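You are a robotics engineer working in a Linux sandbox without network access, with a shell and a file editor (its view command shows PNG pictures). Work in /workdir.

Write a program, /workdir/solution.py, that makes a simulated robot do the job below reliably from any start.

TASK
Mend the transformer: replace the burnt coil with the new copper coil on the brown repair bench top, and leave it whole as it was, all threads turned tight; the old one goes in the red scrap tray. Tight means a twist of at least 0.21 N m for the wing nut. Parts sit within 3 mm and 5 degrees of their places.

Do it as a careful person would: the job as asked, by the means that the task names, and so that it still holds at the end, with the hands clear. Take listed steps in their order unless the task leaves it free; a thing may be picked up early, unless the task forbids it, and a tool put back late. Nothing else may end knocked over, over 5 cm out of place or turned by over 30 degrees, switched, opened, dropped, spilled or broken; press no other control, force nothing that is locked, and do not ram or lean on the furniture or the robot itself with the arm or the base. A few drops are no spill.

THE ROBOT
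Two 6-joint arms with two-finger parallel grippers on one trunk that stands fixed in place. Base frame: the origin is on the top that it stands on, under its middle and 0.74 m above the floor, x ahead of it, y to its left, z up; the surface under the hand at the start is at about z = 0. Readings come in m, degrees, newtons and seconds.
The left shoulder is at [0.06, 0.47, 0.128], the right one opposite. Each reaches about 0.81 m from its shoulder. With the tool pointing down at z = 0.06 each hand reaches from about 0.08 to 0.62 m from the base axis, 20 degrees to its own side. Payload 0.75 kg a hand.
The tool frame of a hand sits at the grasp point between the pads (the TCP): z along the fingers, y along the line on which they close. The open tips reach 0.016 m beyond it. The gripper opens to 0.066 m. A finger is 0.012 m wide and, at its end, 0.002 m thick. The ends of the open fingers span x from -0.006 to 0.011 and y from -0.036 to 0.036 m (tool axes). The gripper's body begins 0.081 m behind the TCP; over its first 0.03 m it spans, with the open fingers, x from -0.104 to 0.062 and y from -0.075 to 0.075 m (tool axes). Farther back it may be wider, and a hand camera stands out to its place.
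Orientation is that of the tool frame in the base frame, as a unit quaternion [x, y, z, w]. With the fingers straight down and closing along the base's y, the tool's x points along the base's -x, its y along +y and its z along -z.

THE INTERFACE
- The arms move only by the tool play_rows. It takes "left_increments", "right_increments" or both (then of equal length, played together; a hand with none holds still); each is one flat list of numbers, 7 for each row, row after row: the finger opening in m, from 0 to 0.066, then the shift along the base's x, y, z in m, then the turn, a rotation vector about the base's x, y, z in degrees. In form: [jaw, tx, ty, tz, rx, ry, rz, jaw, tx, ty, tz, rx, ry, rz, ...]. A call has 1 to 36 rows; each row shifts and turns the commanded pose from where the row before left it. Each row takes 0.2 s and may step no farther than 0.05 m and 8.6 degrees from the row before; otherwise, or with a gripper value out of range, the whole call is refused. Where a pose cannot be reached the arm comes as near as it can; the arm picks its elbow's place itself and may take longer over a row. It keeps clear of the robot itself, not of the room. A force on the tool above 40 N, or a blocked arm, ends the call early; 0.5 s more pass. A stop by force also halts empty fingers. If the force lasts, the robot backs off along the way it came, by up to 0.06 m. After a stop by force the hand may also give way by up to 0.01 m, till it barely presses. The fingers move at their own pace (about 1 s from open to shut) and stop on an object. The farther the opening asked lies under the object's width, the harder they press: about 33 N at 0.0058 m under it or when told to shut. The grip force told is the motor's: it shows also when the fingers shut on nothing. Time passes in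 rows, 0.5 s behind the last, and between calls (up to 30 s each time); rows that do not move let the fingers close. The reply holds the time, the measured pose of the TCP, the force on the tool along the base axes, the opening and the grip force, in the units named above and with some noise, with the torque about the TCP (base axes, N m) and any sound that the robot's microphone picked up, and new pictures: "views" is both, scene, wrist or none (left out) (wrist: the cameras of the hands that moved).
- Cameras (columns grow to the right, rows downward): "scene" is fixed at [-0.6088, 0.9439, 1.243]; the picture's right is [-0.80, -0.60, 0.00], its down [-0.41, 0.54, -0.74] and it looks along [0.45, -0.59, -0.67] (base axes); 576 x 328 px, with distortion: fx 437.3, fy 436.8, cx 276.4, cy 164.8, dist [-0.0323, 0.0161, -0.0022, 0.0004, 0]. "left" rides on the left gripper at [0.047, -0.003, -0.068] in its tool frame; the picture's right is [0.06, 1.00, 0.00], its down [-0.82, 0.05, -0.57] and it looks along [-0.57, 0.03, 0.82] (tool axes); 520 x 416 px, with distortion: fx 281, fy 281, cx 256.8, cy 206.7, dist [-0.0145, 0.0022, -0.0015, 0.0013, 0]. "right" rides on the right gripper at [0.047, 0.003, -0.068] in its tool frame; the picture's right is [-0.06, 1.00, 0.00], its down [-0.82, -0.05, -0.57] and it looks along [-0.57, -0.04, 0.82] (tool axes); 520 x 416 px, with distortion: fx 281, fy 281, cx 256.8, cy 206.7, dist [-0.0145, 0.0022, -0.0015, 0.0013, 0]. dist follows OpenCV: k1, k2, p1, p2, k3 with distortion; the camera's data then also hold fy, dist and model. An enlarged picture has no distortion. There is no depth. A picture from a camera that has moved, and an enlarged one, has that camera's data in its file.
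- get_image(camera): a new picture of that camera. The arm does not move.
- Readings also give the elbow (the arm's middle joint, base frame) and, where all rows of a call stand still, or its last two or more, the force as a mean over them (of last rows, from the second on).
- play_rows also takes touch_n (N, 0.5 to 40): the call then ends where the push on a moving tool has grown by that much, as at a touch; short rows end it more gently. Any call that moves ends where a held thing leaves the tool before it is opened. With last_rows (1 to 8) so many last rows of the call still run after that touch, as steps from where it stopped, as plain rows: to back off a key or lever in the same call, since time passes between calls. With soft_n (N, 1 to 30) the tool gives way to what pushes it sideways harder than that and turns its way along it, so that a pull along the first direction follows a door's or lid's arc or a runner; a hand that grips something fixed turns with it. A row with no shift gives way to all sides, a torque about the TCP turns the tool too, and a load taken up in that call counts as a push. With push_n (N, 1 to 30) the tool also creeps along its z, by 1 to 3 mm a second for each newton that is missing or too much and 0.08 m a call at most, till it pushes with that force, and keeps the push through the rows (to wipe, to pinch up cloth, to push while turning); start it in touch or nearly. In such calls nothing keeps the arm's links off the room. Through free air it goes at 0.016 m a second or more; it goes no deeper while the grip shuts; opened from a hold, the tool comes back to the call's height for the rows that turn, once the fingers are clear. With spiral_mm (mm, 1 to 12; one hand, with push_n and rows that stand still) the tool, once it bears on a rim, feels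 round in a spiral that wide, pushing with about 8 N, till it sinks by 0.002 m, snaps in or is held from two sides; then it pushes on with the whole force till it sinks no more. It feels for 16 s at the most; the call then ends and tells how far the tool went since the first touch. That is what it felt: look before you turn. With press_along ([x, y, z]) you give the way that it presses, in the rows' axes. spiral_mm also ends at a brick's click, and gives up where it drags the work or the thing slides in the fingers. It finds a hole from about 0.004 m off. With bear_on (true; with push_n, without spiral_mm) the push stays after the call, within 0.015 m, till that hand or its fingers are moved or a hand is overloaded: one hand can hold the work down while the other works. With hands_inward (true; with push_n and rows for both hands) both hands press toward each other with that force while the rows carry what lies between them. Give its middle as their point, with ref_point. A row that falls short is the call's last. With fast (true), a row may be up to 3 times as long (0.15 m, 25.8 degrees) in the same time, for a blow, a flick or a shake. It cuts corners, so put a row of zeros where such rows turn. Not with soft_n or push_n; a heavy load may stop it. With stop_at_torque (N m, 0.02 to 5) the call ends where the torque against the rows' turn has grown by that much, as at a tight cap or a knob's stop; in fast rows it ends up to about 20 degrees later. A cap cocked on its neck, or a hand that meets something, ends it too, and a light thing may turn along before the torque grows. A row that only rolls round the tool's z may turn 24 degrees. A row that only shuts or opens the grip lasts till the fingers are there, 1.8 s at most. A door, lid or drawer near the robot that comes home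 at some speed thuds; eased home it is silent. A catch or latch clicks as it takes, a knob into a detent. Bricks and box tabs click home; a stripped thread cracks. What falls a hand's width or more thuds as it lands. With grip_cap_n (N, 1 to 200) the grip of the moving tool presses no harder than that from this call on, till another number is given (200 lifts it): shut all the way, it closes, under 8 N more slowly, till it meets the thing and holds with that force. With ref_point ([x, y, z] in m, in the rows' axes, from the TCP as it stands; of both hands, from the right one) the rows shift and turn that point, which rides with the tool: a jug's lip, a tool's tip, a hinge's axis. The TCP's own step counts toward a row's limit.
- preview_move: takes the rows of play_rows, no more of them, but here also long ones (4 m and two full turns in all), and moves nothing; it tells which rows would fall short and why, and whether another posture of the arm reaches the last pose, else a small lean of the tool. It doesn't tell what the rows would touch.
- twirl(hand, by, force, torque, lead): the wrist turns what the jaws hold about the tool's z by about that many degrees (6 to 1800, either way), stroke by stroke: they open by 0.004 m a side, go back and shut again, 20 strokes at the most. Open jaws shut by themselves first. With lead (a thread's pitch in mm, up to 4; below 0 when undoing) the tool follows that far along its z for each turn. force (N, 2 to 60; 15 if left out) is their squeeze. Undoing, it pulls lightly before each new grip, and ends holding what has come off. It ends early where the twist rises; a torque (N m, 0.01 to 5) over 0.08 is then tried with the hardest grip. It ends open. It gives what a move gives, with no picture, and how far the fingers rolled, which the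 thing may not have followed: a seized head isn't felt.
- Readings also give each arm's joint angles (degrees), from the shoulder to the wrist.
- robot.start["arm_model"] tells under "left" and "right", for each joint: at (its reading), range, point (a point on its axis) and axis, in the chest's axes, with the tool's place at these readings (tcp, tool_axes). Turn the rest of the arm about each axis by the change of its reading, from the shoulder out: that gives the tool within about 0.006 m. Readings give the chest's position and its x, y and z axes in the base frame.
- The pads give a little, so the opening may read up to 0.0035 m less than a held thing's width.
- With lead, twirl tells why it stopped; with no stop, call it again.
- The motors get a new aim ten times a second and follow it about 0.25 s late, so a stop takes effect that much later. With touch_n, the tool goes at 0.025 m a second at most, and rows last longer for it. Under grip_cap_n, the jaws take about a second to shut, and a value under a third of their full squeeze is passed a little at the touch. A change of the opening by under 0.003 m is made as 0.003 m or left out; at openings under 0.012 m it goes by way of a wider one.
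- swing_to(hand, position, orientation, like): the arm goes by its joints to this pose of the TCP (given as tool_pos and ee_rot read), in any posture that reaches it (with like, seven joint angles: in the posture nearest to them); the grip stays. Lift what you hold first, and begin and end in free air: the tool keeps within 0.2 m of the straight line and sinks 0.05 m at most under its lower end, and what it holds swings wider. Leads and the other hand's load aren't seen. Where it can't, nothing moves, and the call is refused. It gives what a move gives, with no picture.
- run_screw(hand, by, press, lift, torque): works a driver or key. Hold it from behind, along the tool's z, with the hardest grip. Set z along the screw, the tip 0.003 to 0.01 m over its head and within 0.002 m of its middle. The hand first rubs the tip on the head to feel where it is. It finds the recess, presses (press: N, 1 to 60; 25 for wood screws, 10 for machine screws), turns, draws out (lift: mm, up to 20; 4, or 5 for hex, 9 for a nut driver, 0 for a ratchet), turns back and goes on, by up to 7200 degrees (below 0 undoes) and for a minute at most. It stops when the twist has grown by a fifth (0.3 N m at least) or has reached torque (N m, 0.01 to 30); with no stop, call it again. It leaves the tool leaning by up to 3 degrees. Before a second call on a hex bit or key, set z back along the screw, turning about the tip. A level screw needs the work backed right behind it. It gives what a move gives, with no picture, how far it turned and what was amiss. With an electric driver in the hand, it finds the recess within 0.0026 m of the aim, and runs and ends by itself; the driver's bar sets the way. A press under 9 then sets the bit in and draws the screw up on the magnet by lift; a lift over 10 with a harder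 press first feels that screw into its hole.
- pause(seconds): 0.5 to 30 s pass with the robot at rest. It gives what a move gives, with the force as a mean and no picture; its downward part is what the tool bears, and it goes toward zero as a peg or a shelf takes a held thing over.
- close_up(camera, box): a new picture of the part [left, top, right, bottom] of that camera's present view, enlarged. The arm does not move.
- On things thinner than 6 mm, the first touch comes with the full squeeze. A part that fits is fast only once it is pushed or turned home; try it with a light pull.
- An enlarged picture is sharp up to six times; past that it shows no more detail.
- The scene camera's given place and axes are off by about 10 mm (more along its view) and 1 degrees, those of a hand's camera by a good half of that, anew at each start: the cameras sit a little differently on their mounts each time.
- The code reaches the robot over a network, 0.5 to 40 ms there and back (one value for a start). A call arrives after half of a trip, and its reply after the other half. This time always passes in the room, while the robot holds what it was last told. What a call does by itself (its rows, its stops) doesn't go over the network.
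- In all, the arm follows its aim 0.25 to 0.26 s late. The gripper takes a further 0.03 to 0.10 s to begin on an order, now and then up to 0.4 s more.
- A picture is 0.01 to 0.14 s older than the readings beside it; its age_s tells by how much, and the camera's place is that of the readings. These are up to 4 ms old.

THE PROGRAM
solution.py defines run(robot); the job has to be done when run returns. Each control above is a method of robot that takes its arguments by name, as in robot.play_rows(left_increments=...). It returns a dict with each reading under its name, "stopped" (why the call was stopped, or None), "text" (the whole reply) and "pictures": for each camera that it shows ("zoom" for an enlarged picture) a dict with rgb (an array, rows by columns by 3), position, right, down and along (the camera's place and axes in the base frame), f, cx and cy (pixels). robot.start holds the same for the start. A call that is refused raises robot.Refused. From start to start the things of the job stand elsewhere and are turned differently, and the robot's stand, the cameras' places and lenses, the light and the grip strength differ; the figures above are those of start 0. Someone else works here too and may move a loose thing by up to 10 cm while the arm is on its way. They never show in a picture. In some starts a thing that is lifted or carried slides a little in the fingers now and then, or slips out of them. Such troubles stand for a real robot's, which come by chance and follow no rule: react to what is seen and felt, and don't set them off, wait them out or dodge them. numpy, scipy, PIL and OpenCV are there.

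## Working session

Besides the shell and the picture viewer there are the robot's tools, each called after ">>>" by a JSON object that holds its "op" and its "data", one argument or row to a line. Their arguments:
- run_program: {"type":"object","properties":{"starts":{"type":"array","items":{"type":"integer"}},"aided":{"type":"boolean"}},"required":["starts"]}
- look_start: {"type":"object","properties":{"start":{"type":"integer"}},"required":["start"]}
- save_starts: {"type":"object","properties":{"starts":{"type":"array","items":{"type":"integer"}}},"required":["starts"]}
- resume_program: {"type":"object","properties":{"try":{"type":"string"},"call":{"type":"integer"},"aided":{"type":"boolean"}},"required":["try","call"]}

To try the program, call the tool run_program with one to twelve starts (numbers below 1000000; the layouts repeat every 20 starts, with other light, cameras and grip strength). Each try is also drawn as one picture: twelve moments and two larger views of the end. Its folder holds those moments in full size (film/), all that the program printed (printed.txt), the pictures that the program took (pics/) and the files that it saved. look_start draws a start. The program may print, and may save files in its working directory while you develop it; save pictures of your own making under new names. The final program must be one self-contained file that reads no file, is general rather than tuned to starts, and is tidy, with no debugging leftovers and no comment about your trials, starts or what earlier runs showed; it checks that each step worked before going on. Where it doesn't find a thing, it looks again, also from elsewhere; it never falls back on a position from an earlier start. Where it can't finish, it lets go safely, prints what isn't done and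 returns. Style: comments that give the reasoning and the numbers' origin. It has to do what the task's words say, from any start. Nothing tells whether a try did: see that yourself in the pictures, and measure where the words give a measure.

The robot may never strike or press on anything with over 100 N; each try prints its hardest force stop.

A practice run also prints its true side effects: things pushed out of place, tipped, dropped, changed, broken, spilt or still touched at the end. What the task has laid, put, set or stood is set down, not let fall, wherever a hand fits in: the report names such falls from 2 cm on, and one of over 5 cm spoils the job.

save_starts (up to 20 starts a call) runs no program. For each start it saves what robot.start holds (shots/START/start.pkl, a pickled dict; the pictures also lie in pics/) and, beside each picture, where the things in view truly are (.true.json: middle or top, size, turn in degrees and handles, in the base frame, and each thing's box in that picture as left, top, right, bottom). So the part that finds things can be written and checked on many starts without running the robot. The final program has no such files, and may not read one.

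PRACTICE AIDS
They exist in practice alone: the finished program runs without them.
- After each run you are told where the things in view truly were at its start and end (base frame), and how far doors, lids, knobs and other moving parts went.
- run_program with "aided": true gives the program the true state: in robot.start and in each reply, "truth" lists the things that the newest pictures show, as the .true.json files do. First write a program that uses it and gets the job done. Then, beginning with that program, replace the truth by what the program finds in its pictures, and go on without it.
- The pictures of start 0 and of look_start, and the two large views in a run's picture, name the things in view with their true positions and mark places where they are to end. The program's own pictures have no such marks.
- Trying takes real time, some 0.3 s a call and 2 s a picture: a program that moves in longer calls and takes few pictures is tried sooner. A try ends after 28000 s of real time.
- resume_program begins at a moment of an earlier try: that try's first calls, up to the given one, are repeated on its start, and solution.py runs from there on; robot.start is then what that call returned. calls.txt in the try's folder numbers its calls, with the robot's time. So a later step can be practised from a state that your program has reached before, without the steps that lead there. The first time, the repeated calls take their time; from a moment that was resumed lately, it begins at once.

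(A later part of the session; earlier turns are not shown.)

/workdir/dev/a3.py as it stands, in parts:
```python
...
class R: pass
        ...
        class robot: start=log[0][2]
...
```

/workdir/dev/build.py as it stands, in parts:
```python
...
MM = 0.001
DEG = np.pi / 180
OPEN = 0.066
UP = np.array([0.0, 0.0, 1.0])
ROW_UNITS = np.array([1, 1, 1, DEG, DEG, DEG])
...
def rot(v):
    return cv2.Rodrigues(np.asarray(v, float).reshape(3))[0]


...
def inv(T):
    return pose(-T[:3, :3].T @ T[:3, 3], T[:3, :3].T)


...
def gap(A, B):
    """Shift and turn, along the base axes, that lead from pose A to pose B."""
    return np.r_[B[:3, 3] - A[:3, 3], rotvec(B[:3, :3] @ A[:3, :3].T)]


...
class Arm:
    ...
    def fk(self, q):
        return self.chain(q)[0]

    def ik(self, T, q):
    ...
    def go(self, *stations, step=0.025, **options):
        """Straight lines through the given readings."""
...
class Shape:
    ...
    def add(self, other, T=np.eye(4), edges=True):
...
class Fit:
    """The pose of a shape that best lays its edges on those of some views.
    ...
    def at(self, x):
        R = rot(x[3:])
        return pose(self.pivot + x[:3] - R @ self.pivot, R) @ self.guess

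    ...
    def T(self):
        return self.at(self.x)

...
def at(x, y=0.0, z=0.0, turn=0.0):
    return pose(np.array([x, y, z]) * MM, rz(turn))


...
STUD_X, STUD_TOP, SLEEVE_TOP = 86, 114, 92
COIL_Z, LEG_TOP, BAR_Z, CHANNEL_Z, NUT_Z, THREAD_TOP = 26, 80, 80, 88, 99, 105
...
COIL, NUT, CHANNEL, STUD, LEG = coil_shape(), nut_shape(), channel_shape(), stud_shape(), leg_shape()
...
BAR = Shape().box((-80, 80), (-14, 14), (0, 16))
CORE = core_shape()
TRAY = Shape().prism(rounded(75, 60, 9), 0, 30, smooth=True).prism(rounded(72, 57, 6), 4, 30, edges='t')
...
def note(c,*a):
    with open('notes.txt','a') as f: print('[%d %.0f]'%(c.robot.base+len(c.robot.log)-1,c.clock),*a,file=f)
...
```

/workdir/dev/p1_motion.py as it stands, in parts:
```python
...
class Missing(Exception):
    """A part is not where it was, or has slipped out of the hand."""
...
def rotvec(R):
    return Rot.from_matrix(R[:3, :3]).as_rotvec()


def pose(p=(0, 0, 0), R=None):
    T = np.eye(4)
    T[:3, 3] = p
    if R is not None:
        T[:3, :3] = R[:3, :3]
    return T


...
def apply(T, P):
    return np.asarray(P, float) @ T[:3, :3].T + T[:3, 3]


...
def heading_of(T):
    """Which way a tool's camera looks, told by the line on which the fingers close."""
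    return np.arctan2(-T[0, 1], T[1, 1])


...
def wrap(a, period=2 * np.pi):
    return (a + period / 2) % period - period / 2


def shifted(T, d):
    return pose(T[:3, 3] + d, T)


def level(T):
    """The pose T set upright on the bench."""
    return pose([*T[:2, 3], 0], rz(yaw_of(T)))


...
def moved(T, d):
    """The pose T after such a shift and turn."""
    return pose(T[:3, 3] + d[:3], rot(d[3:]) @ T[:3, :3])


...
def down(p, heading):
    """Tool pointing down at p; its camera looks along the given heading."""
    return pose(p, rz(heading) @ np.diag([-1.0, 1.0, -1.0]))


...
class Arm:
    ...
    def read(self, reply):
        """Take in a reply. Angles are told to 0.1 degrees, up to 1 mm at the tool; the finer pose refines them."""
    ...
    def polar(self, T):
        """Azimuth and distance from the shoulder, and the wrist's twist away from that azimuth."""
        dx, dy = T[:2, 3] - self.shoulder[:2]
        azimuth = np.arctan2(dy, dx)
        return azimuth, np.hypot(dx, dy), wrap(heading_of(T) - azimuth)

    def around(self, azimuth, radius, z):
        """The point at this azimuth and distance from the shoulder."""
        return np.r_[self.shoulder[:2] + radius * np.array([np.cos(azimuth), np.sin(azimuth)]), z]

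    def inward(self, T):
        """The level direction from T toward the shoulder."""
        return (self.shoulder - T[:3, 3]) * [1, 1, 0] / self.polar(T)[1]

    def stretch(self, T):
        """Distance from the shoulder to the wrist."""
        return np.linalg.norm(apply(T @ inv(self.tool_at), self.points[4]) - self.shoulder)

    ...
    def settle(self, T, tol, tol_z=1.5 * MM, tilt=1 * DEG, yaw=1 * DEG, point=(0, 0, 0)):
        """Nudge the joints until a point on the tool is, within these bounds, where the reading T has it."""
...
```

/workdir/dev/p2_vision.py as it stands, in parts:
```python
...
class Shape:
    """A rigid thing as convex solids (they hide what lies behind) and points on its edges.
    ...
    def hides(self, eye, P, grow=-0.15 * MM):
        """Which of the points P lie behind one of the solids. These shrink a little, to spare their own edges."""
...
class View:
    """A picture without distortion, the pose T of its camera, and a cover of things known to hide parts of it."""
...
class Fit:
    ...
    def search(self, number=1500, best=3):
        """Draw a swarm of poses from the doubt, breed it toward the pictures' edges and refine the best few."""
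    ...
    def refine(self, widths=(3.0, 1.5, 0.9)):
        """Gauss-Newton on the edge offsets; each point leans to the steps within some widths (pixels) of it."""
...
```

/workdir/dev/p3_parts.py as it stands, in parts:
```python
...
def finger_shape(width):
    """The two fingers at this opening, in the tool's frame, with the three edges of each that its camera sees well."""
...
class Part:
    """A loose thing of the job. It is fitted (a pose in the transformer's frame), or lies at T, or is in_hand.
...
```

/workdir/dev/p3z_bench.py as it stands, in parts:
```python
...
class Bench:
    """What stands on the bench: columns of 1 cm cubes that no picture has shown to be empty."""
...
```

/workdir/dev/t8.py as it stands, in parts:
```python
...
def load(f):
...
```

```bash
cd /workdir; cat > dev/p4_cell.py <<'EOF'


# ---------------------------------------------------------------- hands and their errors

class Hand(Arm):
    """An arm whose true pose is kept known through its camera.

    It has 18 numbers in the cell's state: the offsets of the six joints, the shift and turn of the
    camera on its mount, and a remainder that holds only near the pose from which it was seen.
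    """

    # The doubts at the start. The fingertips are 2 to 6 degrees from where they are read, mostly
    # through the wrist; a hand camera is off by half of the scene camera's 10 mm and 1 degree.
    SPREAD = np.r_[np.array([1.0, 0.8, 0.8, 2.5, 1.5, 2.5]) * DEG, [5 * MM] * 3, [0.6 * DEG] * 3,
                   np.array([0.5, 0.5, 0.8]) * MM, [0.2 * DEG] * 3]
    # Upper arm and forearm make 0.606 m; at this stretch the elbow is still bent by 25 degrees.
    REACH = 0.592

    def __init__(self, cell, side, first):
        super().__init__(cell, side)
        self.sign = np.sign(self.shoulder[1])
        self.own = slice(first, first + 18)
        picture = cell.robot.start['pictures'][side]
        self.lens = picture['f'], np.array([picture['cx'], picture['cy']]), np.array(picture['rgb'].shape[1::-1])
        self.mount = inv(self.T) @ View(picture).T
        self.seen_from = self.T
        self.held, self.brown = None, None

    def fading(self, T):
        """The share of the remainder that still holds at T; sag and play change over some 15 cm."""
        d = gap(self.seen_from, T)
        return np.exp(-np.linalg.norm(d[:3]) / 0.15 - np.linalg.norm(d[3:]) / (120 * DEG))

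    def tool(self, state=None):
        """Where the tool truly is."""
        e = (self.cell.state if state is None else state)[self.own]
        return moved(self.fk(self.q + e[:6]), e[12:] * self.fading(self.T))

    def eye(self, state=None):
        """The camera in the tool's frame."""
        return moved(self.mount, (self.cell.state if state is None else state)[self.own][6:12])

    def reading_for(self, T):
        """What the arm will read when the tool truly is at T."""
        e = self.cell.state[self.own]
        # The first and the last joint start from about the right angles, so that the posture stays the same.
        (azimuth, _, twist), was = self.polar(T), self.polar(self.T)
        q = self.q + e[:6]
        q[0] += wrap(azimuth - was[0]) * np.sign(self.axes[0, 2])
        q[5] += (twist - was[2]) * np.sign(self.axes[5, 2])
        return self.fk(self.ik(moved(T, -e[12:] * self.fading(T)), q) - e[:6])

    # ------------------------------------------------------------ moving

    def aim(self, poses):
        stopped = super().aim(poses)
        if stopped and self.held:
            # A call ends some tenths of a second after its load has slipped out, that is two rows on.
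            here = np.argmin([np.abs(gap(T, self.T) * [1, 1, 1, 0.1, 0.1, 0.1]).max() for T in poses])
            self.check_grip(gap(poses[here], poses[max(here - 2, 0)])[:3])
        return stopped

    def move(self, *stations, step=0.025):
        return self.go(*[self.reading_for(T) for T in stations], step=step)

    def place(self, T, **bounds):
        """Bring the tool to T, within the bounds for settling. Returns why it was stopped, if it was."""
        d = gap(self.tool(), T)
        far = np.linalg.norm(d[:3]) > 4 * MM or np.linalg.norm(d[3:]) > 2 * DEG
        return (far and self.move(T, step=0.012)) or self.settle(self.reading_for(T), **bounds)

    def route(self, T, height, round_about=False):
        """Stations from here up to the given height, round the shoulder, and down to T."""
        start = self.tool()
        (a0, r0, t0), (a1, r1, t1) = self.polar(start), self.polar(T)
        z0, z1 = max(start[2, 3], height), max(T[2, 3], height)
        # High up, the wrist has some 20 degrees of lean left; more is taken up on the way down.
        leans = [rotvec(inv(down(0, heading_of(S))) @ S) for S in (start, T)]
        l0, l1 = (lean / max(1, np.linalg.norm(lean) / (20 * DEG)) for lean in leans)

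        def station(s, radius, lowest):
            azimuth = a0 + s * wrap(a1 - a0)
            S = down(self.around(azimuth, radius, z0 + s * (z1 - z0)), azimuth + t0 + s * (t1 - t0))
            S = S @ pose(R=rot(l0 + s * (l1 - l0)))
            while self.stretch(S) > self.REACH and S[2, 3] > lowest + 5 * MM:
                S = shifted(S, -5 * MM * UP)
            return S

        # The mast is 0.47 m from the shoulder: a wide swing keeps to an arc that leaves room for hand and load.
        arc = (0.24, 0.3) if round_about or abs(wrap(a1 - a0)) > 15 * DEG else (0.0, 1.0)
        n = int(max(abs(t1 - t0) / (30 * DEG), abs(wrap(a1 - a0)) / (10 * DEG))) + 1
        low = min(start[2, 3], T[2, 3])
        swing = [station(s, np.clip(r0 + s * (r1 - r0), *arc), low) for s in np.arange(n + 1) / n]
        stations = [start]
        for S in [station(0, r0, start[2, 3]), *swing, station(1, r1, T[2, 3])]:
            if np.abs(gap(stations[-1], S)).max() > 2 * MM:
                stations.append(S)
        return stations + [T]

    def reaches(self, poses):
        """Whether the arm can go through these poses, within its limits and clear of the robot."""
        route = [self.command] + [self.reading_for(T) for T in poses]
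        rows = np.concatenate([np.r_[self.jaw, gap(a, b) / ROW_UNITS] for a, b in zip(route, route[1:])])
        reply = self.cell.call('preview_move', **{self.side + '_increments': rows.tolist()})
        return 'every row is in reach' in reply['text']

    def can_work_at(self, T):
        """Whether the arm can get to T, with 12 mm to spare toward its own shoulder and 4 mm downward."""
        spare = shifted(T, 12 * MM * self.inward(T) - 4 * MM * UP)
        return self.reaches(self.route(spare, 0.22, True)[1:] + [T])

    # ------------------------------------------------------------ holding

    def grip(self, width):
        return self.rows([np.r_[width, np.zeros(6)]] * 2)

    def hold(self, part):
        self.held, self.weight = part, part.weight if part else 0.0

    def check_grip(self, back=0.0):
        """The jaws are sent 9 mm under a part's width, so if they get there, or press no more, it is gone."""
        if self.width < self.jaw + 2 * MM or self.squeeze < 8:
            note(self.cell, 'GRIP', self.width, self.squeeze)  #dev
            part = self.held
            part.T = shifted(self.tool() @ part.in_hand, back)
            self.hold(None)
            self.jaw = OPEN
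            raise Missing(part)

    # ------------------------------------------------------------ seeing

    def look(self, point=None, times=2.0, whole=True):
        """New pictures: the whole view and, if a point is given, the part around it, enlarged."""
        self.cell.age(self)
        views = []
        if whole:
            views.append(View(self.cell.call('get_image', camera=self.side)['pictures'][self.side]))
        if point is not None:
            f, centre, size = self.lens
            C = apply(inv(self.tool() @ self.eye()), point)
            half = size / times / 2
            middle = np.clip(f * C[:2] / max(C[2], 0.01) + centre, half, size - half)
            box = [float(x) for x in np.r_[middle - half, middle + half]]
            views.append(View(self.cell.call('close_up', camera=self.side, box=box)['pictures']['zoom']))
        return self.posed(views)

    def inspect(self, part, T):
        """Pictures of a part at T. Of a long one, the far end tells where it lies along its length."""
        if part.shape is TRAY:
            return self.look()
        if not part.long:
            return self.look(apply(T, part.centre), 3.0 if part.shape is NUT else 1.5)
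        ends = apply(T, [[end * (part.size[0] / 2 - 0.008), 0, part.size[2]] for end in (-1, 1)])
        return self.look(min(ends, key=lambda end: end @ self.tool()[:3, 0]), 4.0)

    def posed(self, views, load=True):
        """Give the views the camera's true pose, and the fingers and their load as a cover."""
        cover = Shape().add(finger_shape(self.width), self.tool(), edges=False)
        if load and self.held is not None:
            cover.add(self.held.shape, self.tool() @ self.held.in_hand, edges=False)
        for view in views:
            view.T, view.cover, view.brown = self.tool() @ self.eye(), cover, self.brown or view.brown
        return views

    def learn_mount(self, views):
        """Learn how the camera sits from where the fingers show in its pictures."""
        fingers = finger_shape(self.width)
        fingers.solids = []
        for view in views:
            view.T, view.cover = self.eye(), Shape()
        fit = self.cell.learn(fingers, views, lambda state: inv(self.eye(state)), np.zeros(3), 0.6)
        self.posed(views)
        return fit

    def learn_pose(self, views, without=None, least=0.45):
        """Learn where hand and transformer are to each other. The part given may be off its place, so it only hides."""
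        cell = self.cell
        shape = cell.assembly(without)
        if without is not None:
            # The channel hides too much to do without, and is in its place until it has been moved.
            shape.add(without.shape, without.fitted, edges=without.shape is CHANNEL and not without.moved)
        fit = cell.learn(shape, views, lambda state: inv(self.tool(state) @ self.eye(state)) @ cell.core(state),
                         self.tool()[:3, 3], least)
        self.posed(views)
        return fit

    def learn_load(self, views):
        """Fit the held part in the hand: it can slide and swivel only in the plane of the pads."""
        part = self.held
        self.posed(views, load=False)
        # Closing, the pads have squared the part and brought it to their middle.
        tool, tips = self.tool(), np.array([0, 0, 0.012])
        across = max(*part.in_hand[:3, :2].T, *-part.in_hand[:3, :2].T, key=lambda axis: axis[1])
        guess = pose(tips, rot(np.cross(across, [0, 1, 0]))) @ pose(-tips) @ part.in_hand
        guess[1, 3] = 0
        # A nut, held by its wing tips alone, can also twist about its own axis.
        twist = 8.0 if part.shape is NUT else 0.6
        turns = np.c_[np.cross([0, 1, 0], guess[:3, 2]), [0, 1, 0], guess[:3, 2]]
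        axes = block_diag(tool[:3, :3], tool[:3, :3] @ turns)
        fits = []
        for wide in (1, 3):
            spread = wide * np.r_[np.array([3.0, 0.4, 2.5]) * MM, np.array([0.4, 4.0, twist]) * DEG]
            fits.append(part.fit(views, tool @ guess, axes * spread ** 2 @ axes.T, apply(tool, tips)))
            if fits[-1].match >= part.least + 0.1:
                break
        fit = max(fits, key=lambda f: f.match)
        fit.good = fit.match >= part.least - 0.05
        if fit.good:
            part.in_hand = inv(tool) @ fit.T
        self.posed(views)
        return fit


class Cell:
    """The robot and the parts. The state holds 18 errors for each hand and 6 for the transformer's pose."""

    def __init__(self, robot):
        self.robot = robot
        self.hands = Hand(self, 'left', 0), Hand(self, 'right', 18)
        self.state = np.zeros(42)
        self.doubt = np.diag(np.r_[Hand.SPREAD, Hand.SPREAD, np.ones(6)] ** 2)
        self.core_guess = None
        self.bench = Bench()
        # Openings leave 5 mm or more on each side. The channel's web, 8 mm up, is what meets the studs.
        self.nuts = [Part(name + ' wing nut', NUT, at(x, 0, NUT_Z, np.pi / 2), (13, 33, 17),
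                          opening=44, tips=4.5, entry=STUD_TOP, weight=0.1)
                     for name, x in (('right', STUD_X), ('left', -STUD_X))]
        self.channel = Part('clamp channel', CHANNEL, at(0, 0, CHANNEL_Z), (200, 35, 11),
                            opening=50, tips=3.5, entry=STUD_TOP - 8, weight=1.5)
        self.bar = Part('laminated bar', BAR, at(0, 0, BAR_Z), (160, 28, 16),
                        opening=40, tips=5, entry=SLEEVE_TOP, weight=3.0)
        *self.coils, self.new = (Part('coil', COIL, at(x, 0, COIL_Z), (46, 52, 52),
                                      opening=66, tips=36, entry=LEG_TOP, weight=1.5) for x in (*LEGS_X, 0))
        self.new.name, self.new.fitted, self.burnt = 'new coil', None, None
        self.tray = Part('scrap tray', TRAY, None, (150, 120, 30))
        self.parts = [*self.nuts, self.channel, self.bar, *self.coils, self.new, self.tray]

    def call(self, name, **arguments):
        reply = getattr(self.robot, name)(**arguments)
        if 'left_tool_pos' in reply:
            for hand in self.hands:
                hand.read(reply)
            self.clock = reply['clock']  #dev
        return reply

    def core(self, state=None):
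        """The transformer's pose."""
        return moved(self.core_guess, (self.state if state is None else state)[36:])

    def where(self, part):
        return part.T if part.fitted is None else self.core() @ part.fitted

    def above_core(self, point, margin=0.0):
        return bool(np.all(np.abs(apply(inv(self.core()), point)[:2]) < np.array([0.1, 0.028]) + margin))

    def assembly(self, without=None):
        """The transformer as it now is. Only what has never been moved is exact enough to steer by."""
        s = Shape().add(CORE)
        if self.bar.fitted is None:
            for x in LEGS_X:
                s.add(LEG, at(x))
        for part in self.parts:
            if part.fitted is not None and part is not without:
                s.add(part.shape, part.fitted, edges=part.shape is not NUT and not part.moved)
        return s

    def reset_core(self, T):
        """Start afresh from a sighting of the transformer at T, which may be some centimetres off but stands level."""
        self.core_guess, self.state[36:] = level(T), 0
        self.doubt[36:], self.doubt[:, 36:] = 0, 0
        self.doubt[36:, 36:] = np.diag(np.r_[25 * MM, 25 * MM, 1 * MM, 0.15 * DEG, 0.15 * DEG, 4 * DEG] ** 2)

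    def age(self, hand):
        """The filter's step from one look to the next: the hand's remainder fades, and the transformer may creep."""
        kept = np.ones(42)
        remainder = slice(hand.own.start + 12, hand.own.stop)
        kept[remainder] = 0.95 * hand.fading(hand.T)
        fresh = np.zeros(42)
        fresh[remainder] = (1 - kept[remainder] ** 2) * Hand.SPREAD[12:] ** 2
        fresh[[36, 37, 41]] = (0.15 * MM) ** 2, (0.15 * MM) ** 2, (0.05 * DEG) ** 2
        self.state = self.state * kept
        self.doubt = self.doubt * np.outer(kept, kept) + np.diag(fresh)
        hand.seen_from = hand.T

    def learn(self, shape, views, in_camera, pivot, least):
        """The filter's update: fit a shape whose pose in the camera's frame follows from the state."""
        camera = views[0].T
        guess = camera @ in_camera(self.state)

        def offset(state):
            D = camera @ in_camera(state) @ inv(guess)
            return np.r_[apply(D, pivot) - pivot, rotvec(D)]

        def slopes(state):
            x = offset(state)
            return x, np.array([offset(state + 1e-5 * e) - x for e in np.eye(42)]).T / 1e-5

        # The search is somewhat wider than the filter's own doubt, in case that is too sure.
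        x, G = slopes(self.state)
        spread = 2 * G @ self.doubt @ G.T + np.diag(np.r_[[0.7 * MM] * 3, [0.3 * DEG] * 3] ** 2)
        fit = Fit(shape, views[:1], guess, spread, pivot).search()
        if len(views) > 1:
            fit.views = views
            fit.refine()
        fit.good = fit.match >= least and fit.count >= 40
        if fit.good:
            # Take the search's prior out again, and trust no picture beyond what the shapes are good for.
            total = np.linalg.inv(fit.cov)
            finest = np.diag(np.r_[[0.05 * MM] * 3, [0.04 * DEG] * 3] ** 2)
            damping = np.linalg.inv(np.eye(6) + (total - fit.weight) @ finest)
            H, b = damping @ (total - fit.weight), damping @ total @ fit.x
            before, weight = self.state, np.linalg.inv(self.doubt)
            for k in range(3):
                if k:
                    x, G = slopes(self.state)
                self.doubt = np.linalg.inv(weight + G.T @ H @ G)
                self.state = self.state + self.doubt @ (G.T @ (b - H @ x) - weight @ (self.state - before))
        return fit
EOF
```

```text
(no output)
```

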